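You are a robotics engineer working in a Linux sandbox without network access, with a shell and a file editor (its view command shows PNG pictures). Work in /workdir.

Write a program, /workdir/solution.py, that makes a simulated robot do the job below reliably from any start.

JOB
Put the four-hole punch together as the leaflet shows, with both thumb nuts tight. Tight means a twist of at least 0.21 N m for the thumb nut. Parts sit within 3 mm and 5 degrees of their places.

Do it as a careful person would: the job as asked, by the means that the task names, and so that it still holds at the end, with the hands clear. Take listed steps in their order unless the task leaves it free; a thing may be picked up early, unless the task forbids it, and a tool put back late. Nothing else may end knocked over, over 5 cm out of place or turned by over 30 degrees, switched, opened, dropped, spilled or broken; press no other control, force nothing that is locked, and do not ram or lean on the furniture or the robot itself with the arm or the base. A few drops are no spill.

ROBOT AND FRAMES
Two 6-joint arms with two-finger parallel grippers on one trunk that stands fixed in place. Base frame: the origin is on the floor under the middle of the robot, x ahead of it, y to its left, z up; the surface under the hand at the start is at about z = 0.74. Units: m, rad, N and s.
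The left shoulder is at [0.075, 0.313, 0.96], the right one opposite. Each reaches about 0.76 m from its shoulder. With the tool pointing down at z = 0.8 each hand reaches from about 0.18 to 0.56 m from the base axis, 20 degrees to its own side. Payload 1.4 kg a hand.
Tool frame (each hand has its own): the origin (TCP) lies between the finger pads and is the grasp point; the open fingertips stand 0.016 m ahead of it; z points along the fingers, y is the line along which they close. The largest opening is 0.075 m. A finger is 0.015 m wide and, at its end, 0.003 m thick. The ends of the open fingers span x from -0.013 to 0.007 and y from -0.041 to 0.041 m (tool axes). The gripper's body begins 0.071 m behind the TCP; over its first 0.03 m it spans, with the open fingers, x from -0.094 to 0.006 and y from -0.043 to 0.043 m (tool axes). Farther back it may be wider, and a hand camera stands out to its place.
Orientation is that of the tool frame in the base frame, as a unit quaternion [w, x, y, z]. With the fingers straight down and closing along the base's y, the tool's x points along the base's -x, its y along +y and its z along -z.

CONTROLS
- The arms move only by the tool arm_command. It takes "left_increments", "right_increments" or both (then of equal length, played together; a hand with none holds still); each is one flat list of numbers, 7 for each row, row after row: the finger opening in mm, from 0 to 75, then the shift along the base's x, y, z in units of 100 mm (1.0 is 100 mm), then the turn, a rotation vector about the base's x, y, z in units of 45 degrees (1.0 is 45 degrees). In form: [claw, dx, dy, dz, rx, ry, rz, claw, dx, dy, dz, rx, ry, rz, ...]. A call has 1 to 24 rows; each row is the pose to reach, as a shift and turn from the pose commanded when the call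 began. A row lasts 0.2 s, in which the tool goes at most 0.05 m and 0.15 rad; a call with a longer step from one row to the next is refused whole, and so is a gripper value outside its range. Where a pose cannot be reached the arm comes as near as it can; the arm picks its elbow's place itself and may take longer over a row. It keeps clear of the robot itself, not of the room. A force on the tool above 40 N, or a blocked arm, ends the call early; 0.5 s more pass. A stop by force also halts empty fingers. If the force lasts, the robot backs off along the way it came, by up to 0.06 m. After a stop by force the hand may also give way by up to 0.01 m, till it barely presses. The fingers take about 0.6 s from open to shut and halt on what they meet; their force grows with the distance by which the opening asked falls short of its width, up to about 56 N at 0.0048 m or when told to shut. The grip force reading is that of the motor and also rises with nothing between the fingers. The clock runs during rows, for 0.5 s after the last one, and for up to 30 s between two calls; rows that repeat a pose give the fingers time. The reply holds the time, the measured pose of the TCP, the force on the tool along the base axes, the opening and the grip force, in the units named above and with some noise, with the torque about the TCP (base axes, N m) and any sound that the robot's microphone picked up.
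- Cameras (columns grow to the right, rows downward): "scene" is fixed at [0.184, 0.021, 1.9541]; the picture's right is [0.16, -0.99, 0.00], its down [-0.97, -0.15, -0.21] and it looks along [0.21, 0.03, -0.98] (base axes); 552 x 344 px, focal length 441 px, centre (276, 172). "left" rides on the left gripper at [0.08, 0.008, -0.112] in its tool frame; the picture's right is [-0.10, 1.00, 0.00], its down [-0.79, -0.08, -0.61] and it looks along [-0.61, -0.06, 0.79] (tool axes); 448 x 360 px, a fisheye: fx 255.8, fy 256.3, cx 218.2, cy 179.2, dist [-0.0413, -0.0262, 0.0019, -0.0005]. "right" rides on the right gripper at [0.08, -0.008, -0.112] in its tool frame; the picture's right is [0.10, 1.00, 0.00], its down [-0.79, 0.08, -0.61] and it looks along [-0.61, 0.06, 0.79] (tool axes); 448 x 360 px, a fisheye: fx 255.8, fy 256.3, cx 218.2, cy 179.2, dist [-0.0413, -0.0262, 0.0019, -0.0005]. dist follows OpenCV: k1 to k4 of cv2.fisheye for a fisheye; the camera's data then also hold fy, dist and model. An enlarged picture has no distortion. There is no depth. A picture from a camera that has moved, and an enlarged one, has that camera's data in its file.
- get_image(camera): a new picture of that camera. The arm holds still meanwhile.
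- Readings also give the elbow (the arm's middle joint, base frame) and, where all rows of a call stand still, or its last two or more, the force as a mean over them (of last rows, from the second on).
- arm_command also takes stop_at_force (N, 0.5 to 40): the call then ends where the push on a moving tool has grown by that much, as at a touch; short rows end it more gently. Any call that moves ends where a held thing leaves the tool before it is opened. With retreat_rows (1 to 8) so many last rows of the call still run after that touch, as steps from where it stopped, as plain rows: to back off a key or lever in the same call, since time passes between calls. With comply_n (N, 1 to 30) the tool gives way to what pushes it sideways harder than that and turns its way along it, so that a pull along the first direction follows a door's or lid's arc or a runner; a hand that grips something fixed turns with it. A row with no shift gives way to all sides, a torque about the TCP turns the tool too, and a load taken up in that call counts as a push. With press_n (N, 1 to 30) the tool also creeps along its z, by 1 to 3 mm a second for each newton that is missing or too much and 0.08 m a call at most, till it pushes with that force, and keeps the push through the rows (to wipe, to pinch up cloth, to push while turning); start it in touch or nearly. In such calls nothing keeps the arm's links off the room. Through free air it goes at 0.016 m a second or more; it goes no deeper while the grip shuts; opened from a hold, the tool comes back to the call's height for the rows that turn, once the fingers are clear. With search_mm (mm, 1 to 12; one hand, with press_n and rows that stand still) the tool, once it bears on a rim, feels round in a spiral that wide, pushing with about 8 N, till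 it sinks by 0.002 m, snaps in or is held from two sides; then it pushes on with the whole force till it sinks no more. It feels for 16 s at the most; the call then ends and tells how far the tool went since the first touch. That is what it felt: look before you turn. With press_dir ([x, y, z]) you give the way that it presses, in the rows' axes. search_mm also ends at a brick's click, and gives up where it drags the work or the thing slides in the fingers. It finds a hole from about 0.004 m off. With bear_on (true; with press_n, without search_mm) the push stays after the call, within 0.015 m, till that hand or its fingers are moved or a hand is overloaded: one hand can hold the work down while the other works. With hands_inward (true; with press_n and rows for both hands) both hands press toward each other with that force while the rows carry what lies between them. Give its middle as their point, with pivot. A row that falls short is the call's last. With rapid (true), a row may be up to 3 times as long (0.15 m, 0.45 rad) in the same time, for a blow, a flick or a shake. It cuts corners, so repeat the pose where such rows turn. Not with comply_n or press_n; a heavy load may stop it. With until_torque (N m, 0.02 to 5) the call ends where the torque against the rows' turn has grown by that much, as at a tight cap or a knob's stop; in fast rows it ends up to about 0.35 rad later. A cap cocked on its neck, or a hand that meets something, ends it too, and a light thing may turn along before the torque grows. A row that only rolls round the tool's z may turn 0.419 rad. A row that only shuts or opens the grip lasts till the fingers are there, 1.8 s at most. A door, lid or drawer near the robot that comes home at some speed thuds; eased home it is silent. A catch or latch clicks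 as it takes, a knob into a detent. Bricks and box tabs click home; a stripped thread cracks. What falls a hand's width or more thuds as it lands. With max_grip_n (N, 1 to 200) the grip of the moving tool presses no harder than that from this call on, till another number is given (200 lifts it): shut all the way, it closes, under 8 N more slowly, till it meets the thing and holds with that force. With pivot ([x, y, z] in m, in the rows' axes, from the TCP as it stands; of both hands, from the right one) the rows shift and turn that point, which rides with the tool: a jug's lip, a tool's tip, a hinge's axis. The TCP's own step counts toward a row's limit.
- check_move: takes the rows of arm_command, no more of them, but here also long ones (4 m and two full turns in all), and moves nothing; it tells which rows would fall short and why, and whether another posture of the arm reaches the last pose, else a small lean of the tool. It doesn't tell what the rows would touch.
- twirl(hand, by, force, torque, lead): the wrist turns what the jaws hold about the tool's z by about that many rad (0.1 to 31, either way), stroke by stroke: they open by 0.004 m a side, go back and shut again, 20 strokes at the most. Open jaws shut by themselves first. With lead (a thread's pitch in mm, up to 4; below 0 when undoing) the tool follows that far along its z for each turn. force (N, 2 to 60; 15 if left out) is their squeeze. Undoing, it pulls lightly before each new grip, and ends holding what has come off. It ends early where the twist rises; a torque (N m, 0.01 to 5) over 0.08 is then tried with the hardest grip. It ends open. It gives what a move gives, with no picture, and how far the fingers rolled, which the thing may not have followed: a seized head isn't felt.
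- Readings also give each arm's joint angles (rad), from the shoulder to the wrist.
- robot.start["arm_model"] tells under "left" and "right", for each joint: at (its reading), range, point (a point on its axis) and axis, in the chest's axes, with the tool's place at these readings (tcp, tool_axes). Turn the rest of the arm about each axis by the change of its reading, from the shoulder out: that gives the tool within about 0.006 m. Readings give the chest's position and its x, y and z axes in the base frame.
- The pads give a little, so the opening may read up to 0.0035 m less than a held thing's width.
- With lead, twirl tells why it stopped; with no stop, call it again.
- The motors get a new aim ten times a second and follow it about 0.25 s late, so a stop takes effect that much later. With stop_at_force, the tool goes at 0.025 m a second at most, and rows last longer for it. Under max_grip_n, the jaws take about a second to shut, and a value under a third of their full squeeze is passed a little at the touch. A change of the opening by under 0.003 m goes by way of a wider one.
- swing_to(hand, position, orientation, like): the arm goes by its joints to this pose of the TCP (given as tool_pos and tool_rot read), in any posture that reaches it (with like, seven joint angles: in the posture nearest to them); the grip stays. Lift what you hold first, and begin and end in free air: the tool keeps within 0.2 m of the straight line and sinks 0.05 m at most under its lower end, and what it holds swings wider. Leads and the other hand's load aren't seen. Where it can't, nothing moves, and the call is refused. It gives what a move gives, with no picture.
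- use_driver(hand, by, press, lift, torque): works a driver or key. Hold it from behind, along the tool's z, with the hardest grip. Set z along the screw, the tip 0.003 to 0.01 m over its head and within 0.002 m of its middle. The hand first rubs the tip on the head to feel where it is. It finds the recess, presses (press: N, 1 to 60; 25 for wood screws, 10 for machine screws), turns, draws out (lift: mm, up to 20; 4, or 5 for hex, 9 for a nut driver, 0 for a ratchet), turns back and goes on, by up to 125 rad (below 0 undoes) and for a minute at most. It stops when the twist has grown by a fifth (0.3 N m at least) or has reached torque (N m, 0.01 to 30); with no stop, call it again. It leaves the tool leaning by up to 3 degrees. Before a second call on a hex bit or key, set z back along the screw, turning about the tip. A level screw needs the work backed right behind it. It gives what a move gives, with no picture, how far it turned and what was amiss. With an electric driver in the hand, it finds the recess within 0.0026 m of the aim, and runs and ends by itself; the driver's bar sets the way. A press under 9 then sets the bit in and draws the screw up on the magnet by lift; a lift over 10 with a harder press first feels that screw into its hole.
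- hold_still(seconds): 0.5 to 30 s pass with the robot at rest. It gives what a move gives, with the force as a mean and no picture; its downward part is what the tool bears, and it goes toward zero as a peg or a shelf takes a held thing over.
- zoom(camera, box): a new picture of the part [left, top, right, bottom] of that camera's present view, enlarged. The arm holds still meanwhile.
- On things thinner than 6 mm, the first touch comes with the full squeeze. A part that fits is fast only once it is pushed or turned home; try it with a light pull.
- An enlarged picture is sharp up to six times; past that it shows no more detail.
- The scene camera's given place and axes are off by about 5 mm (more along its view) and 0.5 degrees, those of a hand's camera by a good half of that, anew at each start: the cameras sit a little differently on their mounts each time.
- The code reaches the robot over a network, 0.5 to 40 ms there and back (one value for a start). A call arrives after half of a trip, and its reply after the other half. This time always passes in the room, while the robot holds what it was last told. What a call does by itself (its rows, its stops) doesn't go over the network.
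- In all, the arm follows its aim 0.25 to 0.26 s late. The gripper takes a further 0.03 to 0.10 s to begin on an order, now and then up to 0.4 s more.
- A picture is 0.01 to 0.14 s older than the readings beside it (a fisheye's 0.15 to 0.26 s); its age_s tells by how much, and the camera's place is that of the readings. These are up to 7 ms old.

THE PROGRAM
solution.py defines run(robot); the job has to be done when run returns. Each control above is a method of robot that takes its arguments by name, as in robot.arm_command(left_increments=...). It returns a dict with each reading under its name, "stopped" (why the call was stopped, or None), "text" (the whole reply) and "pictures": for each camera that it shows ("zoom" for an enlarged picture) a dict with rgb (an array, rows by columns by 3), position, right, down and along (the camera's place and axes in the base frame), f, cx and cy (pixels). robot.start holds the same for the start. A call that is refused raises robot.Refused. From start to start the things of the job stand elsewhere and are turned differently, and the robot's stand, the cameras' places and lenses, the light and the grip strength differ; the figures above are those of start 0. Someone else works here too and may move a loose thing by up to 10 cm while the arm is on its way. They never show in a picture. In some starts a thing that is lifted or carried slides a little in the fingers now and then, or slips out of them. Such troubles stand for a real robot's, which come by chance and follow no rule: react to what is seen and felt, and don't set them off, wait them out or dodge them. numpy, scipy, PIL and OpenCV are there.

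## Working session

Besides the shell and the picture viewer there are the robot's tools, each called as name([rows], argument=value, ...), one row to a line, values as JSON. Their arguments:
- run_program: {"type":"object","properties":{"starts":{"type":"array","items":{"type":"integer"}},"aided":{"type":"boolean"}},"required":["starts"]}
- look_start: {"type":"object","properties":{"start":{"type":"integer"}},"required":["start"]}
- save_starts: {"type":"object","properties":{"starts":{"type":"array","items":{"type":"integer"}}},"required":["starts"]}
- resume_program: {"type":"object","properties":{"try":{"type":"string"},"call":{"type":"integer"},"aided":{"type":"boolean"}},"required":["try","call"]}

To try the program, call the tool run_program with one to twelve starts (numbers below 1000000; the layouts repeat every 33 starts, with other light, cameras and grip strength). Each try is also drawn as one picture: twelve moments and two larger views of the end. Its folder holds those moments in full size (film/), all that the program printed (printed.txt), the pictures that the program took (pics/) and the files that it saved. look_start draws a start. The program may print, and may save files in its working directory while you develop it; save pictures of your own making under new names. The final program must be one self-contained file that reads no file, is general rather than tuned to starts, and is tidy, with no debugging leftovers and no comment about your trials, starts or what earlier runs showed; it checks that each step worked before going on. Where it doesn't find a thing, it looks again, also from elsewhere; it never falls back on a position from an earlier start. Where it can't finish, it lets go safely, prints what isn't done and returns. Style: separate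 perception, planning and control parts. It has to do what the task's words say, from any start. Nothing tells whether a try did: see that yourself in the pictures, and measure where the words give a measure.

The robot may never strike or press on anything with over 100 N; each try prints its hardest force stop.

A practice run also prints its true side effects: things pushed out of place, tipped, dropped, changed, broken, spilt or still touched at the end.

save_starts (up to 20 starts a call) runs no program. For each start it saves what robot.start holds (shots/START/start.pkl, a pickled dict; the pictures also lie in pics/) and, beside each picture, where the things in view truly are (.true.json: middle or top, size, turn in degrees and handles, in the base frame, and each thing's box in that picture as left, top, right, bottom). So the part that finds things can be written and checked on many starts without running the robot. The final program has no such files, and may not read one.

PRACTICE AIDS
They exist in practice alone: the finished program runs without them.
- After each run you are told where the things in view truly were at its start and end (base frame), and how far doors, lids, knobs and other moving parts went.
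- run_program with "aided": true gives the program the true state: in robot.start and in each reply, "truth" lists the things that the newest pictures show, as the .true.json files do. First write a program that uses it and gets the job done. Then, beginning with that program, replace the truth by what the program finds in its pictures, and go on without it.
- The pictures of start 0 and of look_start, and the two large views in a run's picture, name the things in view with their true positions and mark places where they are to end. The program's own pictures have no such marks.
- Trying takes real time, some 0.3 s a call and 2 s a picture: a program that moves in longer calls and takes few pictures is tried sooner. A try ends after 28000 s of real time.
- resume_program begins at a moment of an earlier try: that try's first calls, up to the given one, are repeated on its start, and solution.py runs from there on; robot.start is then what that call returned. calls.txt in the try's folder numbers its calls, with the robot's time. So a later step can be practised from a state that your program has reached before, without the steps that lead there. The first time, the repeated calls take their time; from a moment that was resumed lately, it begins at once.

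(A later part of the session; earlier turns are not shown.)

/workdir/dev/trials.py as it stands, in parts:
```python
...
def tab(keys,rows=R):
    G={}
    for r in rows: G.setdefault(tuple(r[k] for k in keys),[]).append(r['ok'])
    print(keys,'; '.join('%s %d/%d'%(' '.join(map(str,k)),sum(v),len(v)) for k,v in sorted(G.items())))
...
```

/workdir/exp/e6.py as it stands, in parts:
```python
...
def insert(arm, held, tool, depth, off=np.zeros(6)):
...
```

```bash
cd /workdir && cat src/i_handling.py
```

```text
from h_scene import *  #DBG


# =============================================================================
# The job: taking a part up and fitting it
# =============================================================================

@dataclass(frozen=True)
class Step:
    """A step of the leaflet: where along the base its parts go, and how high their lower faces then lie.

    A part first meets its seat at the depth above that.  If it doesn't go over the studs, its seat is
    shallow, and it first touches a face beside it: so far along and across the punch, and so high.
    """

    kind: Kind
    spots: tuple
    level: float
    depth: float
    beside: tuple = ()

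    def seat(self, base, spot):
        """A seat's pose, given the pose of the base."""
        return base @ shift([spot * MM, 0, self.level])


STEPS = (Step(DIE, HOLES, 11 * MM, 7 * MM, (13, 0, 7)),
         Step(BED, (0,), 18 * MM, 48 * MM),
         Step(COLLAR, STUDS, 28 * MM, 38 * MM),
         Step(GUIDE, (0,), 40 * MM, 26 * MM),
         Step(NUT, STUDS, 56 * MM, 10 * MM),
         Step(SPRING, HOLES, 53 * MM, 3 * MM, (11, 0, 3)),
         Step(PIN, HOLES, 42 * MM, 11 * MM, (21, 0, 14)),
         Step(HANDLE, (0,), 85 * MM, 6 * MM, (0, 7, 6)))


class Missing(Setback):
    """A part isn't where it was thought to be."""


class Misfit(Setback):
    """The punch isn't where it was thought to be, or doesn't take a part."""


class Handling:
    """One arm's dealings with one part, from taking it up to letting it go."""

    def __init__(self, scene, arm, thing):
        self.scene, self.arm, self.thing, self.kind = scene, arm, thing, thing.kind
        self.others = scene.besides(thing)
        self.relief = Relief(self.others)
        self.held = None

    @property
    def carried(self):
        """The held part where it now is."""
        return Thing(self.kind, self.arm.tool @ self.held.place)

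    @property
    def holding(self):
        return self.arm.grip == 0 and -6 * MM < self.arm.opening - self.kind.width < 1.5 * MM

    def opening_at(self, tool):
        return opening_for(self.arm.model, self.relief, tool, self.kind)

    def approach(self, tool):
        """Look at the part on the way down to a tool pose, and return that pose for where the part truly is."""
        arm, thing = self.arm, self.thing
        width = 75 * MM if self.kind.small else 0.4
        arm.travel(raised(tool, 0.1), Relief(self.scene.things), grip=OPEN)
        shots = [arm.look(thing.middle, width)]
        hover = next(height for height in np.arange(HOVER, 0.11, 0.01) if height > 0.09 or Relief(
            self.scene.things).room(arm.model, raised(tool, height)[None], OPEN)[0] > 2 * MM)
        arm.glide(raised(tool, hover), 0.12)
        shots.append(arm.look(thing.middle, width))
        keep('pre', shots, kind=self.kind.name, place=thing.place)  #DBG
        place = (small_part_closely if self.kind.small else bar_closely)(views_of(shots), thing, self.others)
        show('pre', views_of(shots), [Thing(self.kind, thing.place if place is None else place)])  #DBG
        if place is None and self.scene.doubts(thing):
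            return tool
        middle = thing.middle
        if place is None:
            if not (self.kind.small and self.look_around(tool)):
                raise Missing(f"the {self.kind.name} has gone from its place", thing)
            self.scene.vacated.append(middle)
        else:
            motion = place @ inverse(thing.place)
            log(' delta', twist_between(thing.place, place) * 1e3, truth_near(Thing(self.kind, place)))  #DBG
            thing.place = place
            if np.linalg.norm(turn_vector(motion)) < 0.2 and np.linalg.norm(thing.middle - middle) < 12 * MM:
                return motion @ tool
        raise Setback(f"the {self.kind.name} lies differently")

    def look_around(self, tool):
        """Look for a small part that may have got a little way from a tool pose; True if it is found."""
        arm, thing = self.arm, self.thing
        arm.pause(1.0)
        shots = [arm.look(thing.middle, 0.2)]
        arm.glide(raised(tool, 0.11))
        shots.append(arm.look(thing.middle, 0.24))
        keep('around', shots, kind=self.kind.name, place=thing.place, things=[(t.kind.name, t.place, t.seated) for t in self.others]); DBG['n'] += 1  #DBG
        for part in find_small_parts(shots, self.others, {self.kind: 1}, self.scene.chances()):
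            log(' around', (part.middle - thing.middle) * 1e3, 'tilt %.0f' % np.degrees(part.tilt), truth_near(part))  #DBG
            thing.place = part.place
            return True
        return False

    def take(self, tool):
        """Grip the part and lift it."""
        arm = self.arm
        opening = self.opening_at(tool)
        tool = self.approach(tool)
        arm.glide(raised(tool, 25 * MM), settle=True, grip=opening)
        arm.land(tool, 0.05)
        arm.set_grip(0)
        log(' closed', arm.opening, arm.reading('gripper_force'), 'miss', twist_between(arm.tool, tool) * 1e3)  #DBG
        if not self.holding:
            raise Missing(f"the fingers missed the {self.kind.name}", self.thing)
        self.held = Thing(self.kind, inverse(arm.tool) @ self.thing.place)
        self.held.place[1, 3] -= self.held.bulk[1]
        arm.burden = self.kind.weight
        arm.rise(30 * MM)
        self.look_in_hand(first=True)

    def rake(self, stroke):
        """Draw the part along with the shut fingertips, and see how far it has come."""
        arm = self.arm
        tool = self.approach(stroke.tool)
        arm.set_grip(0)
        arm.glide(raised(tool, 20 * MM), settle=True)
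        arm.land(tool)
        log(' down', twist_between(arm.goal, arm.tool) * 1e3, arm.reading('wrist_force'))  #DBG
        arm.land(shift(stroke.way) @ tool, 0.03)
        log(' raked', stroke.way * 1e3, twist_between(arm.goal, arm.tool) * 1e3, arm.reading('wrist_force'))  #DBG
        self.thing.place = shift(stroke.way - 6 * MM * unit(stroke.way)) @ self.thing.place
        tool = shift(-3 * MM * unit(stroke.way)) @ arm.goal
        arm.land(raised(tool, 12 * MM))
        arm.rise(HOVER, grip=OPEN)
        if self.kind.small:
            self.look_around(tool)

    def look_in_hand(self, first=False):
        """See how the part sits in the fingers; a bar is seen too roughly to tell that it has moved a little."""
        if not self.holding:
            raise Setback(f"the {self.kind.name} has slipped from the fingers")
        width = 2.2 * max(self.kind.width, 0.6 * self.kind.shape.height) + 10 * MM if self.kind.small else 0.3
        shot = self.arm.look(self.carried.middle, width)
        keep('held', [shot], kind=self.kind.name, place=self.held.place)  #DBG
        fit = pose_in_hand(shot, self.held)
        log(' held', self.held.middle * 1e3, twist_between(self.held.place, fit.place) * 1e3, '%.2f' % fit.share, truth_near(Thing(self.kind, shot.tool @ fit.place)))  #DBG
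        moved = np.linalg.norm(main_axis(Thing(self.kind, fit.place)) - main_axis(self.held), axis=1).max()
        if fit.share > 0.4 and (first or self.kind.small or moved > 4 * MM):
            self.held.place = fit.place

    def tool_for(self, station):
        cost, tool = setting_down(self.arm.model, self.relief, self.held, station)
        if np.isinf(cost):
            raise Setback(f"the {self.kind.name} can't be put down as it is held")
        return tool

    def bring(self, tool):
        """Carry the part to a tool pose."""
        self.arm.travel(tool, self.relief, self.held, settle=not self.kind.small)
        if not self.kind.small:
            self.arm.balance()

    def let_go(self):
        self.thing.place, self.held = self.carried.place, None
        self.arm.release(self.opening_at(self.arm.goal))
        self.arm.rise(HOVER)

    def put_aside(self, station):
        """Set the part down on the table."""
        self.bring(raised(self.tool_for(station), 25 * MM))
        self.look_in_hand()
        tool = self.tool_for(station)
        self.arm.glide(raised(tool, 8 * MM), settle=self.kind is PIN)
        self.arm.land(raised(tool, -3 * MM), 0.025, 1.0)
        self.let_go()
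        self.thing.place = min(station.place @ symmetries(self.kind),
                               key=lambda place: np.linalg.norm(twist_between(place, self.thing.place)))

    def give_up(self):
        """Put the part on the table if it is still held, and lift the empty hand."""
        arm = self.arm
        if self.held and self.holding:
            arm.rise(max(0, TABLE + 95 * MM - self.carried.corners[:, 2].min()), 0.04)
            self.look_in_hand()
            station = Planner([arm.model], self.thing, self.others, self.scene.bare).way_out(arm.model, self.held)
            if station is None:
                raise Unfinished(f"there is no room to put the {self.kind.name} down")
            self.put_aside(station)
            return
        if self.held:
            log(' lost at', self.carried.middle * 1e3, 'from', self.thing.middle * 1e3, 'opening', arm.opening)  #DBG
            self.thing.place, self.held = resting(self.carried, self.others), None
        arm.release(min(OPEN, max(arm.grip, self.kind.width + 8 * MM)))
        arm.rise(max(0, TABLE + 0.13 - arm.goal[2, 3]))


class Checking:
    """One arm looks at the punch, and at a part that belongs on one of its seats."""

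    def __init__(self, scene, arm, thing, step, spot):
        self.scene, self.arm, self.thing, self.step, self.spot = scene, arm, thing, step, spot
        self.kind = step.kind
        self.punch = as_one([part for part in scene.punch if part is not thing])

    @property
    def seat(self):
        return self.step.seat(self.punch.place, self.spot)

    def look_at_punch(self, point, width, reach, hiding=(), with_parts=()):
        """See where the punch lies from here; return the shot, or None if the punch isn't seen."""
        shot = self.arm.look(point, width)
        keep('ref', [shot], kind=self.kind.name, place=self.punch.place, hiding=[(t.kind.name, t.place) for t in hiding], punch=[(t.kind.name, t.place) for t in self.scene.punch if t is not self.thing])  #DBG
        fit = locate_punch(shot.views(), as_one([self.punch, *with_parts]).shape, self.punch.place, reach, hiding)
        show('ref', shot.views(), [Thing(self.punch.kind, fit.place)] + list(hiding), '%.2f' % fit.share)  #DBG
        log(' ref %.2f %.0f' % (fit.share, fit.length * 1e3), twist_between(self.seat, self.step.seat(fit.place, self.spot)) * 1e3)  #DBG
        if fit.share < 0.45:
            return None
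        self.punch.place = fit.place
        return shot

    def view_from_here(self):
        """The views of the seat, with their cameras placed in the punch's frame.

        A view may show little of the punch but its long edges, so a small part helps to place it,
        and a bar on the studs helps to place it lengthwise.
        """
        part = Thing(self.kind, self.seat)
        if self.kind.small:
            shot = self.look_at_punch(part.middle, 0.14, 7 * MM, with_parts=[part])
        else:
            shot = self.look_at_punch(part.middle, 0.4, 7 * MM, hiding=[part])
        if not shot:
            return []
        if not (self.kind.small or self.step.beside):
            whole = as_one([self.punch, Thing(self.kind, self.seat)])
            fit = locate_punch(shot.views(), whole.shape, whole.place, 3 * MM)
            slide = carry(inverse(whole.place), fit.place[:3, 3])[0] * (fit.share > 0.55)
            log(' lengthwise %.2f %.1f' % (fit.share, slide * 1e3))  #DBG
            self.punch.place = self.punch.place @ shift([slide, 0, 0])
        return [view.moved(inverse(self.punch.place)) for view in shot.views()]

    def next_lookout(self, views):
        eyes = [carry(self.punch.place, view.eye) for view in views]
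        return lookout(self.arm.model, Relief(self.scene.things), self.arm.goal, Thing(self.kind, self.seat),
                       self.seat[:3, 1], eyes)

    def part_in(self, views):
        """The part as the views show it in the punch's frame, whether it sits, and how well it is seen."""
        seated = Thing(self.kind, self.step.seat(pose(), self.spot))
        heights = np.arange(-28 * MM if self.kind is PIN else 0, self.step.depth + 3 * MM, 2 * MM)
        fit = on_or_off_seat(views, seated, [Thing(self.punch.kind, pose())], heights)
        part = Thing(self.kind, fit.place)
        dump('done%04d' % (DBG['n'] + 1), dict(views=[(v.rgb, v.focal, v.centre, v.camera, v.masked) for v in views], kind=self.kind.name, spot=self.spot, punch=[(t.kind.name, inverse(self.scene.base.place) @ t.place) for t in self.scene.punch if t is not self.thing], truth=DBG['robot'].truth)); n = show('done', views, [part], '%.2f' % fit.share)  #DBG
        log(' done', self.kind.name, n, len(views), '%.2f' % fit.share, twist_between(seated.place, fit.place) * 1e3, sits_like(part, seated), truth_near(Thing(self.kind, self.punch.place @ fit.place)))  #DBG
        return part, sits_like(part, seated), fit.share

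    def check(self, views):
        """Make sure that the part lies on its seat, by views from two sides, and from a third if in doubt."""
        part, sits, share = None, False, 0.0
        for _ in range(3):
            cost, tool = self.next_lookout(views)
            if np.isfinite(cost):
                self.arm.travel(tool, Relief(self.scene.things), grip=OPEN)
                views = views + self.view_from_here()
            if len(views) > 1:
                part, sits, share = self.part_in(views)
                if len(views) > 2 or (sits and share > 0.57):
                    break
        if not views:
            raise Misfit("the punch isn't seen")
        if share < 0.4:
            raise Missing(f"the {self.kind.name} isn't seen on its seat", self.thing)
        if sits:
            return
        self.thing.place = self.punch.place @ part.place
        raise Setback(f"the {self.kind.name} doesn't sit right")


class Fitting(Checking):
    """Brings a held part onto its seat."""

    # For each try: by how much the aim lies farther from the camera, and the radius, push and drag of the rubbing.
    TRIES = ((0, 5 * MM, 3.0, 1.5), (2 * MM, 6 * MM, 3.5, 2.2), (-2 * MM, 4 * MM, 3.0, 0.8),
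             (-3 * MM, 8 * MM, 3.5, 2.0), (3 * MM, 7 * MM, 4.5, 3.5))
    HANDLE_TRIES = tuple((farther * MM, 4 * MM, 3.0, 1.5) for farther in (0, 4, -4, 8, -8, 1.5, 12, -12))
    PLAY = 1.5 * MM
    SPRING_TOP = 37 * MM

    def __init__(self, handling, step, spot):
        super().__init__(handling.scene, handling.arm, handling.thing, step, spot)
        self.handling = handling
        self.on_studs = not step.beside

    @property
    def clear(self):
        """The height over the seat at which the part is clear of everything."""
        return self.SPRING_TOP + 6 * MM if self.kind is PIN else self.step.depth

    @property
    def inside(self):
        """The height over the seat below which the part has surely found its way in."""
        return self.step.depth - 8 * MM if self.on_studs else 0.6 * self.step.depth

    @property
    def sight_line(self):
        return unit(self.seat[:3, 3] - (self.arm.goal @ self.arm.model.mount)[:3, 3])

    @property
    def away(self):
        """The level direction away from the camera; for a bar, along its length."""
        along = self.seat[:3, 0] * np.sign(self.seat[:3, 0] @ self.sight_line)
        return unit(self.sight_line * [1, 1, 0]) if self.kind.small else along

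    def find_punch(self, point, width):
        """Look for the punch with the part in hand, more widely if need be."""
        for scale in (1, 2):
            if self.look_at_punch(point, scale * width, scale * 7 * MM, [self.handling.carried]):
                return
            self.arm.pause(1.0)
        raise Misfit("the punch isn't seen")

    def seated_pose(self, now):
        """The part's pose on its seat that takes the least turn from a present one."""
        if not self.kind.small:
            return min(self.seat @ symmetries(self.kind), key=lambda place: np.abs(twist_between(place, now)).sum())
        flipped = now[2, 2] < 0
        upright = rotation_onto(now[:3, 2], -UP if flipped else UP) @ now[:3, :3]
        return pose(upright, self.seat[:3, 3] + flipped * self.kind.shape.height * UP)

    def tool(self):
        """The tool pose that puts the part on its seat."""
        held = self.handling.held.place
        return self.seated_pose(self.arm.goal @ held) @ inverse(held)

    def heights(self, part):
        """How far the part's two ends are above its seat, in the order of the studs."""
        ends = part.shape.middle + np.outer(STUDS, [not self.kind.small, 0, 0]) * MM
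        ends = carry(inverse(self.seat) @ part.place, ends)
        return ends[ends[:, 0].argsort(), 2] - part.shape.middle[2]

    def gaps(self):
        """How far the held part's ends still are above its seat; a bar may have swung in the fingers."""
        if not (self.kind.small and self.handling.holding):
            self.handling.look_in_hand()
        log('  gap', self.heights(self.handling.carried) * 1e3, rel(self.arm, self.tool(), self.handling.held), self.arm.reading('wrist_force'))  #DBG
        return self.heights(self.handling.carried)

    def to_one_side(self, tool, along, across):
        """A tool pose shifted along and across the punch, to the side with more room; inward if both have it."""
        ways = np.outer([-1, 1] if self.spot > 0 else [1, -1], self.seat[:3, :2] @ [along, across])
        return roomiest(self.arm.model, self.handling.relief, shift(ways) @ tool, self.handling.held)

    def arrive(self):
        """Bring the part over its seat; a bar, which would hide it, stops beside it first."""
        handling, seat = self.handling, self.seat
        hover = raised(handling.tool_for(Station(seat)), self.clear + 20 * MM)
        if self.kind.small:
            handling.bring(hover)
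            return
        aside = self.to_one_side(hover, 0, 0.1)
        handling.bring(aside)
        self.find_punch(seat[:3, 3] + 0.1 * (aside - hover)[:3, 3], 0.3)
        self.arm.glide(raised(self.tool(), self.clear + 15 * MM), 0.12)

    def line_up(self):
        self.handling.look_in_hand()
        point = self.seat[:3, 3] + self.step.depth * UP
        if self.kind.small:
            self.find_punch(point, 0.16)
        elif self.kind is not BED:
            self.look_at_punch(point, 0.3, 2 * MM, [self.handling.carried])

    def beside_seat(self):
        """The tool pose at which the part would touch a face beside its seat, and that face's height."""
        along, across, height = np.multiply(self.step.beside, MM)
        return self.to_one_side(raised(self.tool(), height), along, across), height

    def sound(self):
        """Touch the face beside the seat with the part, and put the seat where that shows it to be.

        A single picture errs mostly along its line of sight, so the seat moves partly along that.
        """
        arm, (touch, height) = self.arm, self.beside_seat()
        above = max(self.clear, height) - height + 9 * MM
        arm.follow(np.concatenate([line(arm.goal, raised(touch, above)),
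                                   line(raised(touch, above), raised(touch, 8 * MM))]), 0.08)
        for beyond in (6 * MM, 11 * MM, 15 * MM):
            arm.land(raised(touch, -beyond), 0.025)
            misses = self.gaps() - height
            if misses.mean() > 3.5 * MM - beyond:
                break
        else:
            raise Misfit(f"the {self.kind.name} finds nothing beside its seat")
        arm.glide(raised(touch, misses.mean() + above))
        ray = self.sight_line
        slide = (misses.mean() + self.PLAY) * ray[2] / (ray[2] ** 2 + 0.8) * ray[:2] * self.kind.small
        log('  sound', misses * 1e3, 'ray', ray * 100, 'slide', slide * 1e3)  #DBG
        lean = -np.diff(misses)[0] / np.ptp(STUDS) / MM * self.seat[:3, 1]
        motion = twisted(self.seat, np.r_[lean, slide, misses.mean()]) @ inverse(self.seat)
        self.punch.place = motion @ self.punch.place

    def below(self, height):
        """The tool pose straight under or over the present one that has the part so high over its seat."""
        tool, held = self.tool(), self.handling.held
        drift = self.handling.carried.middle - carry(tool @ held.place, held.shape.middle)
        return shift(np.r_[0.8 * drift[:2], height]) @ tool

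    def sink(self):
        """Follow the part down for as long as it goes, and return the heights of its ends.

        Where it catches on the way down its studs, it is in turn rubbed lightly and wiggled ever more widely.
        """
        gaps, stalls, stuck = self.gaps(), 0, 0
        stride = 16 * MM if self.kind.small else 9 * MM
        lowest = -9 * MM if self.kind is PIN else -3 * MM
        while lowest + 5 * MM < (top := gaps.max()) < self.step.depth - 3 * MM:
            if stuck % 2:
                self.arm.feel(self.below(gaps.mean()), self.handling.carried.middle, 3 * MM, 1.0, 2.0,
                              0 if self.kind.small else 0.015, rows=23)
            goal = self.below(max(top - stride, lowest))
            if self.on_studs:
                self.arm.wiggle(goal, (2 + 0.8 * stuck) * MM, 0.5, 23 if stuck else 0)
            else:
                self.arm.land(goal, 0.03, 0.5)
            gaps = self.gaps()
            stuck = stuck + 1 if top - gaps.max() < 3 * MM else 0
            stalls += stuck > 0
            if stuck and not (self.on_studs and 5 * MM < gaps.max() < self.inside and stalls < 8 and stuck < 5):
                break
        return gaps

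    def find_way_in(self, farther, radius, press, drag):
        """Lower the part, and rub it about if it doesn't drop in at once; True once it is in its seat."""
        arm, depth = self.arm, self.step.depth
        home = shift(farther * self.away) @ self.tool()
        arm.glide(raised(home, self.clear + 6 * MM), settle=True)
        log('  settled', rel(arm, self.tool(), self.handling.held))  #DBG
        if self.kind is PIN:
            radius *= 0.6
            arm.land(raised(home, self.SPRING_TOP - 7 * MM), 0.02)
            if self.gaps().max() > self.SPRING_TOP - 3.5 * MM:
                return False
        arm.land(raised(home, depth - 7 * MM), 0.025, 0.5)
        gaps = self.sink()
        if (top := gaps.max()) > self.inside:
            touch = raised(home, np.clip(top, depth - 6 * MM, depth + 6 * MM) if self.on_studs else depth)
            arm.feel(touch, self.handling.carried.middle, radius, press, drag, 0 if self.kind.small else 0.03)
            arm.land(self.below(min(top, depth + 6 * MM) - 7 * MM), 0.02, 0.5)
            gaps = self.sink()
        if self.kind is PIN and gaps.mean() < -5.5 * MM:
            raise Misfit("the pin finds no spring to rest on")
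        return gaps.mean() < (6.5 * MM if self.on_studs else self.inside)

    def fit(self):
        self.arrive()
        for way in self.HANDLE_TRIES if self.kind is HANDLE else self.TRIES:
            self.line_up()
            if not self.on_studs:
                self.sound()
            if self.find_way_in(*way):
                self.handling.let_go()
                return
            self.arm.glide(self.below(self.clear + 20 * MM))
        self.arm.model.failures.append(self.tool())
        raise Misfit(f"the {self.kind.name} doesn't go into its seat")
```

```bash
cd /workdir && cat src/y_job.py src/z_run.py src/h_scene.py; cat dev/trials.py
```

```text
from j_nuts import *  #DBG


# =============================================================================
# The job: the leaflet's steps
# =============================================================================

class Job:
    """Works through the steps, and tries again after a setback."""

    MOST_MOVES = 14
    # Where a part of one kind doesn't fit, those of another kind are looked at again.
    RESTS_ON = {BED: DIE, GUIDE: COLLAR, PIN: SPRING, HANDLE: PIN}

    def __init__(self, scene):
        self.scene = scene
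        self.handling = None
        self.tried = set()

    def part_on(self, step, spot):
        seat = step.seat(self.scene.base.place, spot)
        return next((thing for thing in self.scene.punch[1:] if np.allclose(thing.place, seat, atol=MM)), None)

    def seats(self, step):
        """The free seats of a step, by their spots."""
        return {spot: step.seat(self.scene.base.place, spot) for spot in step.spots if not self.part_on(step, spot)}

    def open_steps(self):
        return [step for step in STEPS if self.seats(step)]

    def choose(self, step, goals):
        """The loose part that is the easiest to bring to a goal, and its first move or stroke.

        A part that lies loose on the punch comes first, as it may be in the way of the others.
        """
        scene = self.scene
        loose = [thing for thing in scene.all(step.kind) if not thing.seated]
        for thing in loose:
            scene.bed_down(thing)
        planners = [Planner([arm.model for arm in scene.arms], thing, scene.besides(thing), scene.bare)
                    for thing in loose]
        choices = [(planner.first_move(goals), planner.thing) for planner in planners]
        if not any(move for move, _ in choices):
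            choices = [(planner.raking(), planner.thing) for planner in planners]
        if not any(move for move, _ in choices):
            raise Missing(f"no {step.kind.name} is within reach", *[planner.thing for planner in planners])
        return min((choice for choice in choices if choice[0]),
                   key=lambda choice: (not scene.base.floors_under(choice[1].middle, 0), choice[0].cost))

    def fit(self, step, spot):
        """Fit the held part and look at it; should it slip, it may still have dropped into its seat."""
        handling = self.handling
        fitting = (Screwing if step.kind is NUT else Fitting)(handling, step, spot)
        self.tried.add((step, spot))
        try:
            fitting.fit()
        except Setback:
            if handling.holding or handling.held is None or step.kind is NUT:
                raise
            if np.linalg.norm((handling.carried.middle - fitting.seat[:3, 3])[:2]) > 15 * MM:
                raise
            handling.give_up()
        self.handling = None
        self.confirm(fitting, fitting.view_from_here())

    def confirm(self, checking, views):
        """Count a part as seated if pictures show it so, and follow the punch if they show that it has shifted."""
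        scene, thing = self.scene, checking.thing
        thing.seated = False
        checking.check(views)
        if np.linalg.norm((checking.punch.bounds - as_one(scene.punch).bounds)[:, :2], axis=1).max() > 12 * MM:
            log('PUNCH MOVED', twist_between(scene.base.place, checking.punch.place) * 1e3)  #DBG
            scene.move_punch(checking.punch.place)
        thing.place, thing.seated = checking.step.seat(scene.base.place, checking.spot), True

    def inspect(self, thing, step, spot):
        """Look at a seat and its part with the arm that gets there best."""
        checking = min((Checking(self.scene, arm, thing, step, spot) for arm in self.scene.arms),
                       key=lambda checking: checking.next_lookout([])[0])
        self.scene.clear_for(checking.arm.model)
        self.confirm(checking, [])

    def loose_over(self, step, spot):
        """A part of a step's kind that is thought to lie at a seat without sitting in it."""
        seated = Thing(step.kind, step.seat(self.scene.base.place, spot))
        return next((thing for thing in self.scene.all(step.kind)
                     if not thing.seated and np.linalg.norm((thing.middle - seated.middle)[:2]) < 15 * MM), None)

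    def review(self, step):
        """Look again at the parts that those of a step are to rest on, where these don't hide them."""
        for earlier in STEPS:
            for spot in earlier.spots if earlier.kind is self.RESTS_ON.get(step.kind) else ():
                thing = self.part_on(earlier, spot)
                if thing and not (spot in step.spots and (self.part_on(step, spot) or self.loose_over(step, spot))):
                    self.inspect(thing, earlier, spot)

    def search_seats(self, step):
        """Look again at the seats that were tried: a part that is missing, or thought to lie loose, may sit there."""
        for spot, seat in self.seats(step).items():
            loose = self.loose_over(step, spot)
            if (step, spot) in self.tried and (loose or step.kind in self.scene.missing()):
                thing = loose or Thing(step.kind, seat)
                self.scene.things = self.scene.besides(thing) + [thing]
                try:
                    self.inspect(thing, step, spot)
                except Setback as setback:
                    log('  search_seats', setback.args[0])  #DBG
                    if isinstance(setback, (Missing, Misfit)) and not loose:
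                        self.scene.things.remove(thing)

    def move_one(self, step):
        """Bring one part nearer to a free seat; True if it now sits there."""
        goals = {spot: Station(seat, final=True) for spot, seat in self.seats(step).items()}
        move, thing = self.choose(step, list(goals.values()))
        arm = self.scene.clear_for(move.model)
        log('PICK', step.kind.name, arm.side, thing.middle * 1e3, 'tilt %.0f' % np.degrees(thing.tilt), 'cost %.1f' % move.cost, 'pitch %.0f' % np.degrees(angle_between(move.tool[:3, 2], -UP)), 'elbow %.2f' % arm.model.posture(move.tool)[2], 'rake' if isinstance(move, Stroke) else 'final' if move.station.final else 'relay')  #DBG
        self.handling = Handling(self.scene, arm, thing)
        arm.model.failures.append(move.tool)
        if isinstance(move, Stroke):
            self.handling.rake(move)
        else:
            self.handling.take(move.tool)
            arm.model.failures.pop()
            if move.station.final:
                self.fit(step, next(spot for spot, goal in goals.items() if goal is move.station))
                log('SEATED', step.kind.name)  #DBG
            else:
                self.handling.put_aside(move.station)
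        self.handling = None
        return thing.seated

    def empty_hand(self):
        if self.handling:
            self.handling.give_up()
            self.handling = None

    def recover(self, setback):
        """Empty the hand after a setback, and look for what has gone."""
        self.empty_hand()
        step = self.open_steps()[0]
        if isinstance(setback, Missing):
            self.scene.search(step.kind, setback.args[1:])
            self.search_seats(step)
        if isinstance(setback, Misfit):
            self.scene.find_punch()
            self.search_seats(step)
            self.review(step)

    def assemble(self):
        setback, moves = None, 0
        while self.open_steps():
            try:
                if setback:
                    self.recover(setback)
                setback = None
                moves = 0 if not self.open_steps() or self.move_one(self.open_steps()[0]) else moves + 1
            except Setback as trouble:
                log('SETBACK', trouble.args[0])  #DBG
                setback, moves = trouble, moves + 1
            if moves > self.MOST_MOVES:
                raise Unfinished(setback.args[0] if setback else "a part can't be brought to its seat")

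    def stand_clear(self):
        """Put down whatever is held, and take both hands away from the punch."""
        for action in [self.empty_hand] * 2 + [lambda arm=arm: arm.park(Relief(self.scene.things))
                                               for arm in self.scene.arms]:
            try:
                action()
            except (Setback, Unfinished) as trouble:
                print(f"While standing clear: {trouble.args[0]}.")
def run(robot):
    scene = Scene([Arm(robot, side) for side in ("left", "right")])
    robot, scene = begin(robot); log('start', which_start(robot) if robot.truth else '?')  #DBG
    job = Job(scene)
    try:
        scene.survey()
        checkpoint('survey', scene)  #DBG
        job.assemble()
    except (Setback, Unfinished) as trouble:
        log('FAILED', trouble.args[0])  #DBG
        left = ", ".join(step.kind.name for step in (job.open_steps() if scene.all(BASE) else STEPS))
        print(f"Not finished: {trouble.args[0]}. Still to be fitted: {left}.")
    else:
        print("The punch is put together, and both thumb nuts are tight.")
    for remark in scene.remarks:
        print(f"In doubt: {remark}.")
    job.stand_clear()
    log('END', 'peak', peak()); checkpoint('end', scene)  #DBG
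from g_arm import *  #DBG


# =============================================================================
# The job: what lies where
# =============================================================================

class Unfinished(Exception):
    """The job can't be carried on."""


class Scene:
    """Keeps track of the things on the table by looking at them with the hands' cameras."""

    # Bearing, radius, height, yaw and pitch of the poses from which an arm surveys its half of the table.
    VIEWPOINTS = ((0.9, 0.24, 0.9, -1.2, 0.2), (0.7, 0.24, 0.94, -0.6, 0.1), (0.5, 0.4, 0.94, -1.2, -0.1),
                  (0.5, 0.48, 0.9, -1.2, 0.3), (0.3, 0.52, 0.94, -0.6, 0.5), (0.3, 0.48, 0.94, 1.2, 0.5),
                  (0.3, 0.36, 0.94, 0.9, 0.1), (-0.2, 0.36, 0.9, 1.2, 0.2), (-0.2, 0.52, 0.94, 0.3, 0.5),
                  (-0.2, 0.44, 0.94, -1.2, 0.1), (-0.5, 0.48, 0.94, -0.9, 0.4), (-0.8, 0.32, 0.98, 0.9, -0.1))
    TILES = ((30, 30, 230, 230), (206, 30, 406, 230))
    MOST_SEARCHES = 3

    def __init__(self, arms):
        self.arms = arms
        self.things = [Thing(TRUNK, on_table(0, 0, 0))]
        self.bare = None
        self.vacated = []
        self.remarks = []
        self.rounds = dict.fromkeys(arms, 0)
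        self.searches_in_vain = 0

    def all(self, *kinds):
        return [thing for thing in self.things if thing.kind in kinds]

    def besides(self, *things):
        return [thing for thing in self.things if thing not in things]

    @property
    def base(self):
        return self.all(BASE)[0]

    @property
    def punch(self):
        return [self.base] + [thing for thing in self.things if thing.seated]

    def doubts(self, thing):
        """How often a part has been missed at a thing's place."""
        return sum(np.linalg.norm((point - thing.middle)[:2]) < 12 * MM for point in self.vacated)

    def bed_down(self, thing):
        """A part that is seen a little too low would leave the fingertips no room, so raise it onto its floor."""
        sunk = TABLE - thing.corners[:, 2].min()
        if thing.kind.small and abs(thing.place[2, 2]) < 0.5:
            sunk = Relief(self.besides(thing)).depths(thing.place[None], thing.shape.skin)[0, 0]
        thing.place = raised(thing.place, sunk if 0 < sunk < 7 * MM else 0.0)

    def chances(self):
        """How likely a part is at each place: on the table top and a little more, and less where one was missed."""
        chart = Chart(2 * MM)
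        chances = np.float32(cv2.dilate(np.uint8(self.bare), chart.disc(10 * MM)))
        for point in self.vacated:
            chances *= 1 - 0.55 * cv2.circle(0 * chances, chart.pixels(point).astype(int).tolist(), 7, 1, -1)
        return chances * (chances > 0.05)

    def first_shots(self, arm):
        """Survey an arm's half of the table, and find its camera's mount and its wrist's offsets."""
        shots, mounted = [], False
        for viewpoint in self.VIEWPOINTS:
            arm.swing(arm.pose_at(*viewpoint))
            if not mounted:
                arm.set_grip(55 * MM)
                arm.pause()
                mounted = fit_mount(arm.look(arm.tool[:3, 3], 90 * MM))
                arm.set_grip(OPEN)
            arm.pause()
            shots.append(arm.shoot(self.TILES))
        arm.swing(arm.rest)
        arm.model.table = table_colour(views_of(shots))
        align_wrist(arm.model, shots)
        return shots

    def survey(self):
        """Find everything, and the arms' errors with it."""
        for arm in self.arms:
            arm.swing(arm.rest)
        shots = [shot for arm in self.arms for shot in self.first_shots(arm)]
        models = [arm.model for arm in self.arms]
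        self.things += find_coloured_bars(models, shots, self.things)
        if not self.all(BASE):
            raise Unfinished("the base isn't seen")
        self.bare = bare_table(shots)
        self.things += filter(None, [find_leaflet(shots, self.things)])
        self.things += filter(None, [find_bar(shots, GUIDE, self.things, self.bare, heights=[0])])
        calibrate(models, sight(shots, self.all(*BARS), 6 * MM))
        self.things += find_racks(shots, self.things)
        self.things += find_small_parts(shots, self.things, self.missing(), self.chances())
        for t in self.things: log('thing', t.kind.name, t.middle * 1e3, 'yaw %.0f tilt %.0f' % (np.degrees(yaw_of(t.place)), np.degrees(t.tilt)))  #DBG
        for a in self.arms: log('errors', a.model.errors * 1e3)  #DBG

    def clear_for(self, model):
        """Take the other arm out of the way of the one with this model, and return the latter."""
        arm, other = self.arms if self.arms[0].model is model else self.arms[::-1]
        other.park(Relief(self.things))
        return arm

    def look_round(self, arm):
        """Survey an arm's half of the table again, each time from somewhat other poses."""
        shots, relief = [], Relief(self.things)
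        self.rounds[arm] += 1
        change = np.outer([np.sin(2.2 * (self.rounds[arm] - 1)), 0], [0.12, 0, 0, 0.5, 0])
        self.clear_for(arm.model)
        arm.travel(arm.pose_at(*self.VIEWPOINTS[0]), relief, grip=OPEN)
        for viewpoint in self.VIEWPOINTS:
            tools = np.array([arm.pose_at(*varied) for varied in viewpoint + change])
            fine = (strain(arm.model, tools) < 4) & (relief.room(arm.model, tools, OPEN) >= 10 * MM)
            arm.swing(tools[0 if fine[0] else 1])
            arm.pause()
            shots.append(arm.shoot(self.TILES))
        return shots

    def missing(self):
        """How many of each kind of part are not accounted for."""
        counts = {kind: kind.count - len(self.all(kind)) for kind in BARS + SMALL_PARTS}
        return {kind: count for kind, count in counts.items() if count}

    def arms_nearest(self, thing):
        return sorted(self.arms, key=lambda arm: -arm.outward * thing.middle[1])

    def search(self, kind, gone):
        """Forget the parts that have gone, and look for all that are missing until those of a kind turn up."""
        gone, shots = [thing for thing in gone if thing in self.things], []
        self.vacated += [thing.middle for thing in gone]
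        kinds = {kind} | {thing.kind for thing in gone}
        if self.searches_in_vain >= self.MOST_SEARCHES:
            raise Unfinished(f"a {kind.name} isn't found")
        self.searches_in_vain += 1
        for arm in self.arms_nearest((gone or [self.base])[0]):
            shots += self.look_round(arm)
            self.things = self.besides(*gone)
            known = list(self.things)
            keep('search', shots, things=[(t.kind.name, t.place, t.seated) for t in self.things]); DBG['n'] += 1; before = list(self.things)  #DBG
            for bar in BARS:
                if bar in self.missing():
                    hints = [thing.place for thing in gone if thing.kind is bar]
                    self.things += filter(None, [find_bar(shots, bar, self.things, self.bare, hints=hints)])
            self.things += find_small_parts(shots, self.things, self.missing(), self.chances())
            for t in self.besides(*before): log('found', t.kind.name, t.middle * 1e3, 'tilt %.0f' % np.degrees(t.tilt), truth_near(t))  #DBG
            if self.besides(*known):
                self.searches_in_vain = 0
            if not kinds & set(self.missing()):
                return

    def move_punch(self, place):
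        motion = on_table(*place[:2, 3], yaw_of(place)) @ inverse(self.base.place)
        for thing in self.punch:
            thing.place = motion @ thing.place

    def find_punch(self):
        """Look where the punch stands now."""
        punch, shots = self.punch, []
        for arm in self.arms_nearest(self.base):
            shots += self.look_round(arm)
            keep('punch', shots, things=[(t.kind.name, t.place, t.seated) for t in self.things]); DBG['n'] += 1  #DBG
            place = find_punch(shots, punch, self.besides(*punch), self.bare)
            if place is not None:
                self.move_punch(place)
                return
import re,glob,numpy as np,sys
R=[]
for f in sorted(glob.glob('runs/%s_*/log.txt'%sys.argv[1])):
    for l in open(f):
        if '  trial ' not in l: continue
        p=l.split('  trial ')[1].split('|'); h=p[0].split()
        R.append(dict(run=f[14:-8],sound=int(h[0]),seek=h[1],sweep=float(h[2]),press=float(h[3]),dz=int(h[4]),off=float(h[5]),ang=float(h[6]),lean=float(h[8]),mx=float(h[10]),mz=float(h[11]),
          landed=np.array(p[1].split(),float),felt=np.array(p[2].split(),float),turned=np.array(p[3].split(),float),rise=float(p[4]),line=l.split('  trial ')[1].strip()))
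for r in R: r['ok']=r['rise']<3.5; r['sw']='S' if r['sweep']<1 else 'M' if r['sweep']<2 else 'L'
def tab(keys,rows=R):
    G={}
    for r in rows: G.setdefault(tuple(r[k] for k in keys),[]).append(r['ok'])
    print(keys,'; '.join('%s %d/%d'%(' '.join(map(str,k)),sum(v),len(v)) for k,v in sorted(G.items())))
if __name__=='__main__':
    for k in (['run'],['sound'],['seek'],['sw'],['press'],['dz'],['off'],['off','seek'],['off','sound'],['press','dz'],['sw','seek']): tab(k)
    print(np.histogram([r['rise'] for r in R],np.arange(-1,14))[0])
```

```bash
cd /workdir && awk '$3>=270 && $3<=360' runs/041_start7/log.txt | cut -c1-260 | head -120; du -sh runs/* | sort -h | tail -5
```

```text
  392   19  271  held [-1.2  0.2 16.6] [-0.5 -0.5  0.4 -0.3 -0.   0.4] 0.86 no truth
  392   19  272  ref 0.79 1144 [ 1.2  1.6  1.9 -0.1  1.  -0.3]
  395   19  274   gap [7.2 7.2] [ 6.6  1.   0.2 -1.6  7.1  7.3] [3.5, 0.9, 5.2]
  397   19  275   gap [7. 7.] [ 4.1  1.2 -2.9 -1.3  7.1  7.1] [2.0, 0.9, 6.6]
  399   19  276   sound [-3. -3.] ray [-15.   58.3 -79.8] slide [-0.1  0.5]
  419   19  282   trial 1 f2.5 3.2 1.5 0 0.0 4.25 lean 12 moved 0.5 -3.0 | -1.2 1.9 10.1 | 0.9 0.7 7.5 | -3.8 1.7 7.3 | 0.0
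  448   19  293   reply arm_command ['stopped in row 22 (right hand): the held thing left the tool; the commanded pose is now the measured one']
  448   19  293 SETBACK the right arm was stopped: stopped in row 22 (right hand): the held thing left the tool; the commanded pose is now the measured one
  448   19  293  lost at [531.6 -90.8 813.4] from [ 440.5 -449.4  746.2] opening 0.0
  453   20  296 PICK thumb nut right [531.6 -90.8 802.5] tilt 0 cost 6.8 pitch 30 elbow 1.16 relay
  456   20  297 DESYNC [-3.5 32.7 -0.  -4.4 -4.1 -4.6] [0.4 0.7 0.9 0.8 0.  0. ] [0.4 0.7 0.9 0.8 0.1 0. ]
  459   21  301   close 2 t93 395 c0.84 e0.36 fit 0.23
  459   21  301   close 2 t95 383 c0.85 e0.32 fit 0.27
  459   21  301   close 2 t93 363 c0.75 e0.32 fit 0.25
  459   22  301   close 1 t95 405 c0.86 e0.32 fit 0.28
  459   22  301   close 1 t93 368 c0.80 e0.32 fit 0.22
  464   22  305 blob 0.62 [ 526. -110.   61.] 2 OK thumb nut t0 1042 c0.96 e0.70 | thumb nut t180 866 c0.95 e0.50
  464   22  305  around [ -9.3 -21.3   2.7] tilt 0 no truth
  464   22  305 SETBACK the thumb nut lies differently
  468   23  308 PICK thumb nut right [ 522.3 -112.1  805.2] tilt 0 cost 7.2 pitch 38 elbow 1.19 relay
  473   23  312   close 2 t0 822 c0.81 e0.67 fit 0.79
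  473   23  312  delta [ 4.9 15.   0.1 -2.5  1.2  2.1] no truth
  480   23  315  closed 0.0265 59.0 miss [ 1.1  4.2  0.9  0.  -0.2  1.2]
  482   23  317 LAG [ -6.7 -42.3 -42.4  65.   26.1  -9.6] elbow 1.13
  482   23  317  held [ 3.5  0.  13.3] [  1.7 -34.9  -4.8  -2.4   0.3   0.7] 0.99 no truth
  485   23  318 DESYNC [-330.  -151.5 -165.6   53.6  -95.8   35.2] [1.  0.7 1.5 0.1 0.  0. ] [ 0.9  0.6  1.5  0.4 -0.3  0.1]
  486   23  320 LAG [  94.9   98.7   18.3 -291.7  307.9  -83.6] elbow 1.51
  486   23  320  in hand wide 0.42 -> 0.44 [ -4.5 -55.6  13.3  -1.6  -2.7   7.4]
  486   23  320  held [ 1.3  0.3 13.9] [ -3.5 -47.2   8.9  -0.2  -3.3   5. ] 0.42 no truth
  487   23  321   reply arm_command ['stops so far: 1, the hardest at 40 N', 'stopped in row 4 (right hand): the force on the tool passed its limit at 40 N (the readings are from after the stop); the commanded pose is now the measured one']
  487   23  321 SETBACK the right arm was stopped: stopped in row 4 (right hand): the force on the tool passed its limit at 40 N (the readings are from after the stop); the commanded pose is now the measured one
  489   23  322   reply arm_command ['stops so far: 1, the hardest at 40 N']
  489   23  323 LAG [  3.3 -64.8 -44.1  88.1 -33.1   4.5] elbow 1.40
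  489   23  323  in hand wide 0.36 -> 0.45 [  -1.5 -125.3    3.3    1.6    0.2   -5.4]
  489   23  323  held [ 1.3 -3.1 18.7] [ -4.3 -30.5  10.4  -0.1  -1.1   1.5] 0.36 no truth
  492   24  324   reply arm_command ['stops so far: 1, the hardest at 40 N']
  492   24  324 DESYNC [ 85.4 -92.   11.1  17.8  22.8  32.7] [0.8 0.5 1.8 0.  0.  0. ] [ 0.8  0.5  1.8 -0.   0.   0. ]
  492   24  325   reply swing_to ['stops so far: 1, the hardest at 40 N']
  492   24  326 LAG [-4.  54.5 24.4 45.1  5.2 -6.6] elbow 1.85
  492   24  326  held [ 1.3 -3.1 18.7] [ -5.8 116.2  18.5   3.8   3.6  -6.1] 0.96 no truth
  494   24  327   reply arm_command ['stops so far: 1, the hardest at 40 N']
  495   24  328   reply arm_command ['stops so far: 2, the hardest at 42 N', 'stopped in row 3 (right hand): the force on the tool passed its limit at 42 N (the readings are from after the stop); the commanded pose is now the measured one']
  495   24  328 SETBACK the right arm was stopped: stopped in row 3 (right hand): the force on the tool passed its limit at 42 N (the readings are from after the stop); the commanded pose is now the measured one
  497   24  329   reply arm_command ['stops so far: 2, the hardest at 42 N']
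  497   24  330 LAG [ -2.5 -83.5  -9.4  51.1  -8.2  -0.5] elbow 1.92
  497   24  330  held [ 4.5  0.4 13. ] [ 2.2 79.8 -8.7  0.7 -0.1 -1.7] 0.98 no truth
  499   24  331   reply arm_command ['stops so far: 2, the hardest at 42 N']
  499   24  331 DESYNC [ 85.8 -64.2  16.4   9.4  20.1  36.4] [ 0.8  0.5  2.  -0.3  0.   0.1] [ 0.8  0.4  2.  -0.4  0.1  0. ]
  500   24  332   reply swing_to ['stops so far: 2, the hardest at 42 N']
  500   24  333 LAG [-10.2  76.2   8.8  22.  -15.9   8.7] elbow 2.04
  500   24  333  held [ 4.8  0.4 11.6] [  0.7 105.3  -3.8   1.2  -0.1  -2.3] 0.99 no truth
  501   24  334   reply arm_command ['stops so far: 2, the hardest at 42 N']
  502   24  335   reply arm_command ['stops so far: 3, the hardest at 45 N', 'stopped in row 2 (right hand): the force on the tool passed its limit at 45 N (the readings are from after the stop); the commanded pose is now the measured one']
  502   24  335 SETBACK the right arm was stopped: stopped in row 2 (right hand): the force on the tool passed its limit at 45 N (the readings are from after the stop); the commanded pose is now the measured one
  504   24  336   reply arm_command ['stops so far: 3, the hardest at 45 N']
  504   24  337 LAG [ -9.4 -78.4   7.2 -16.7   1.5   0.8] elbow 2.13
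  504   24  337  held [5.6 0.4 9.8] [  3.7  89.5 -21.2  -0.9  -0.1  -5.1] 0.92 no truth
  506   24  338   reply arm_command ['stops so far: 4, the hardest at 46 N', 'stopped in row 5 (right hand): the force on the tool passed its limit at 46 N (the readings are from after the stop); the commanded pose is now the measured one']
  506   24  338 SETBACK the right arm was stopped: stopped in row 5 (right hand): the force on the tool passed its limit at 46 N (the readings are from after the stop); the commanded pose is now the measured one
  508   24  339   reply arm_command ['stops so far: 4, the hardest at 46 N']
  508   24  340 LAG [ -4.1 -73.4   7.7  -9.6  -3.7  -1.6] elbow 2.16
  508   24  340  held [4.3 0.3 5.2] [ 1.7  2.6 -9.6  0.1 -0.1  0.2] 0.91 no truth
  510   25  341   reply arm_command ['stops so far: 5, the hardest at 46 N', 'stopped in row 5 (right hand): the force on the tool passed its limit at 44 N (the readings are from after the stop); the commanded pose is now the measured one']
  510   25  341 SETBACK the right arm was stopped: stopped in row 5 (right hand): the force on the tool passed its limit at 44 N (the readings are from after the stop); the commanded pose is now the measured one
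  512   25  342   reply arm_command ['stops so far: 5, the hardest at 46 N']
  512   25  343 LAG [ -5.1 -73.9   8.2 -13.3  -0.5  -2. ] elbow 2.17
  512   25  343  held [4.4 0.3 5.4] [  1.9   4.8 -11.2  -1.1  -0.    2.5] 0.92 no truth
  513   25  344   reply arm_command ['stops so far: 6, the hardest at 52 N', 'stopped in row 5 (right hand): the force on the tool passed its limit at 52 N (the readings are from after the stop); the commanded pose is now the measured one']
  513   25  344 SETBACK the right arm was stopped: stopped in row 5 (right hand): the force on the tool passed its limit at 52 N (the readings are from after the stop); the commanded pose is now the measured one
  515   25  345   reply arm_command ['stops so far: 6, the hardest at 52 N']
  515   25  346 LAG [ -7.8 -77.    4.5  -8.2  15.5  -3.2] elbow 2.18
  515   25  346  held [3.3 0.4 7.8] [  2.7 -42.9 -14.9  -0.5  -0.   -0.7] 0.77 no truth
  517   25  347   reply arm_command ['stops so far: 7, the hardest at 52 N', 'stopped in row 4 (right hand): the force on the tool passed its limit at 43 N (the readings are from after the stop); the commanded pose is now the measured one']
  517   25  347 SETBACK the right arm was stopped: stopped in row 4 (right hand): the force on the tool passed its limit at 43 N (the readings are from after the stop); the commanded pose is now the measured one
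  519   25  348   reply arm_command ['stops so far: 7, the hardest at 52 N']
  519   25  349  held [3.  0.4 6.9] [  3.4   9.2 -18.4  -1.4  -0.2  -3.7] 0.92 no truth
  523   26  350   reply arm_command ['stops so far: 8, the hardest at 52 N', 'stopped in row 18 (right hand): the force on the tool passed its limit at 40 N (the readings are from after the stop); the commanded pose is now the measured one']
  523   26  350 SETBACK the right arm was stopped: stopped in row 18 (right hand): the force on the tool passed its limit at 40 N (the readings are from after the stop); the commanded pose is now the measured one
  525   26  351   reply arm_command ['stops so far: 8, the hardest at 52 N']
  525   26  352  held [1.5 0.4 3.3] [ 1.3  0.  -7.1  1.   0.1 -1.5] 0.85 no truth
  528   26  353   reply arm_command ['stops so far: 8, the hardest at 52 N']
  528   26  353 DESYNC [-1.9 -3.3  0.6  1.7  1.5 34.4] [ 1.   1.   1.2  1.1 -0.5  0.9] [ 1.   0.9  1.2  1.2 -0.5  0.9]
  528   26  354   reply swing_to ['stops so far: 8, the hardest at 52 N']
  528   26  355 LAG [  0.8  70.9  19.2 -89.5   4.1   1.2] elbow 1.18
  528   26  355  held [2.6 0.5 1.8] [ 0.6  0.5 -3.4  0.2  0.2 -0.2] 0.84 no truth
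  530   26  356   reply arm_command ['stops so far: 8, the hardest at 52 N']
  531   26  357   reply arm_command ['stops so far: 8, the hardest at 52 N']
  534   26  358   reply arm_command ['stops so far: 8, the hardest at 52 N']
  535   26  359   reply arm_command ['stops so far: 8, the hardest at 52 N']
  536   26  360   reply arm_command ['stops so far: 8, the hardest at 52 N']
120M	runs/041_start83
123M	runs/041_start17
126M	runs/041_start18
132M	runs/041_start50
163M	runs/033_start9
```

```bash
cd /workdir && rm -f runs/04[01]*/dbg/[!c]*.pkl runs/033*/dbg/[!c]*.pkl; du -sh runs; cat > /tmp/t.py <<'E'
import sys; sys.argv=['x','041']; sys.path.insert(0,'dev')
from trials import *
S=[r for r in R if r['sound']]
print('turned gap (sound), ok vs fail')
b=np.arange(4,14,0.5)
print(b)
print(np.histogram([r['turned'][2] for r in S if r['ok']],b)[0])
print(np.histogram([r['turned'][2] for r in S if not r['ok']],b)[0])
for r in S: r['in']=r['turned'][2]<8.3; r['in0']=r['landed'][2]<8.3; r['in1']=r['felt'][2]<8.3
tab(['in','sw'],S); tab(['in0','sw'],S); tab(['in1','sw'],S)
for k in ('none','f2.5','f4','o2','o3.5'):
    T=[r for r in S if r['seek']==k]
    print(k,len(T),'landed in',sum(r['in0'] for r in T),'felt in',sum(r['in1'] for r in T),'turned in',sum(r['in'] for r in T),'ok',sum(r['ok'] for r in T))
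tab(['run','sw'])
for r in S:
    if r['in'] and not r['ok']: print(r['run'],r['line'])
E
python3 /tmp/t.py
```

```text
1.1G	runs
turned gap (sound), ok vs fail
[ 4.   4.5  5.   5.5  6.   6.5  7.   7.5  8.   8.5  9.   9.5 10.  10.5
 11.  11.5 12.  12.5 13.  13.5]
[ 0  0  0  0  5 24 46 20  1  0  0  0  1  0  0  0  0  0  0]
[ 0  0  0  0  0  1  0  2  0  0  1 16 45 27  2  0  0  0  0]
['in', 'sw'] False L 0/7; False M 1/38; False S 0/47; True L 38/39; True M 28/28; True S 30/32
['in0', 'sw'] False L 32/40; False M 23/60; False S 19/68; True L 6/6; True M 6/6; True S 11/11
['in1', 'sw'] False L 27/35; False M 16/53; False S 10/59; True L 11/11; True M 13/13; True S 20/20
none 47 landed in 3 felt in 3 turned in 24 ok 23
f2.5 36 landed in 5 felt in 14 turned in 22 ok 21
f4 41 landed in 7 felt in 19 turned in 22 ok 22
o2 32 landed in 4 felt in 4 turned in 13 ok 13
o3.5 35 landed in 4 felt in 4 turned in 18 ok 18
['run', 'sw'] 1 L 1/1; 1 M 2/3; 1 S 2/4; 11 L 9/12; 11 M 3/7; 11 S 0/4; 14 L 4/4; 14 M 1/2; 14 S 15/27; 16 M 4/6; 16 S 2/3; 17 L 3/3; 17 M 2/16; 17 S 2/8; 18 L 5/5; 18 M 4/10; 18 S 2/11; 19 L 11/13; 19 M 4/6; 19 S 2/7; 2 L 4/5; 2 M 7/11; 2 S 5/12; 50 M 4/7; 50 S 6/12; 7 L 1/1; 7 M 0/2; 7 S 0/2; 83 L 4/9; 83 M 1/8; 83 S 3/10; 9 L 9/11; 9 M 4/9; 9 S 2/6
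1 1 f2.5 0.8 1.5 0 0.0 2.09 lean 1 moved -0.2 -0.8 | -0.9 0.3 10.0 | -0.1 -0.2 10.6 | 1.2 -1.0 7.6 | 4.7
19 1 none 3.2 1.5 0 3.5 0.52 lean 1 moved 0.6 -4.1 | 3.9 2.9 9.9 | 3.9 2.9 9.9 | 2.8 0.9 6.8 | 6.8
2 1 o2 0.8 3.0 0 3.5 4.44 lean 3 moved 0.6 -3.7 | -1.4 -1.6 9.6 | -1.4 -1.6 9.6 | -1.1 -0.5 7.5 | 7.9
```

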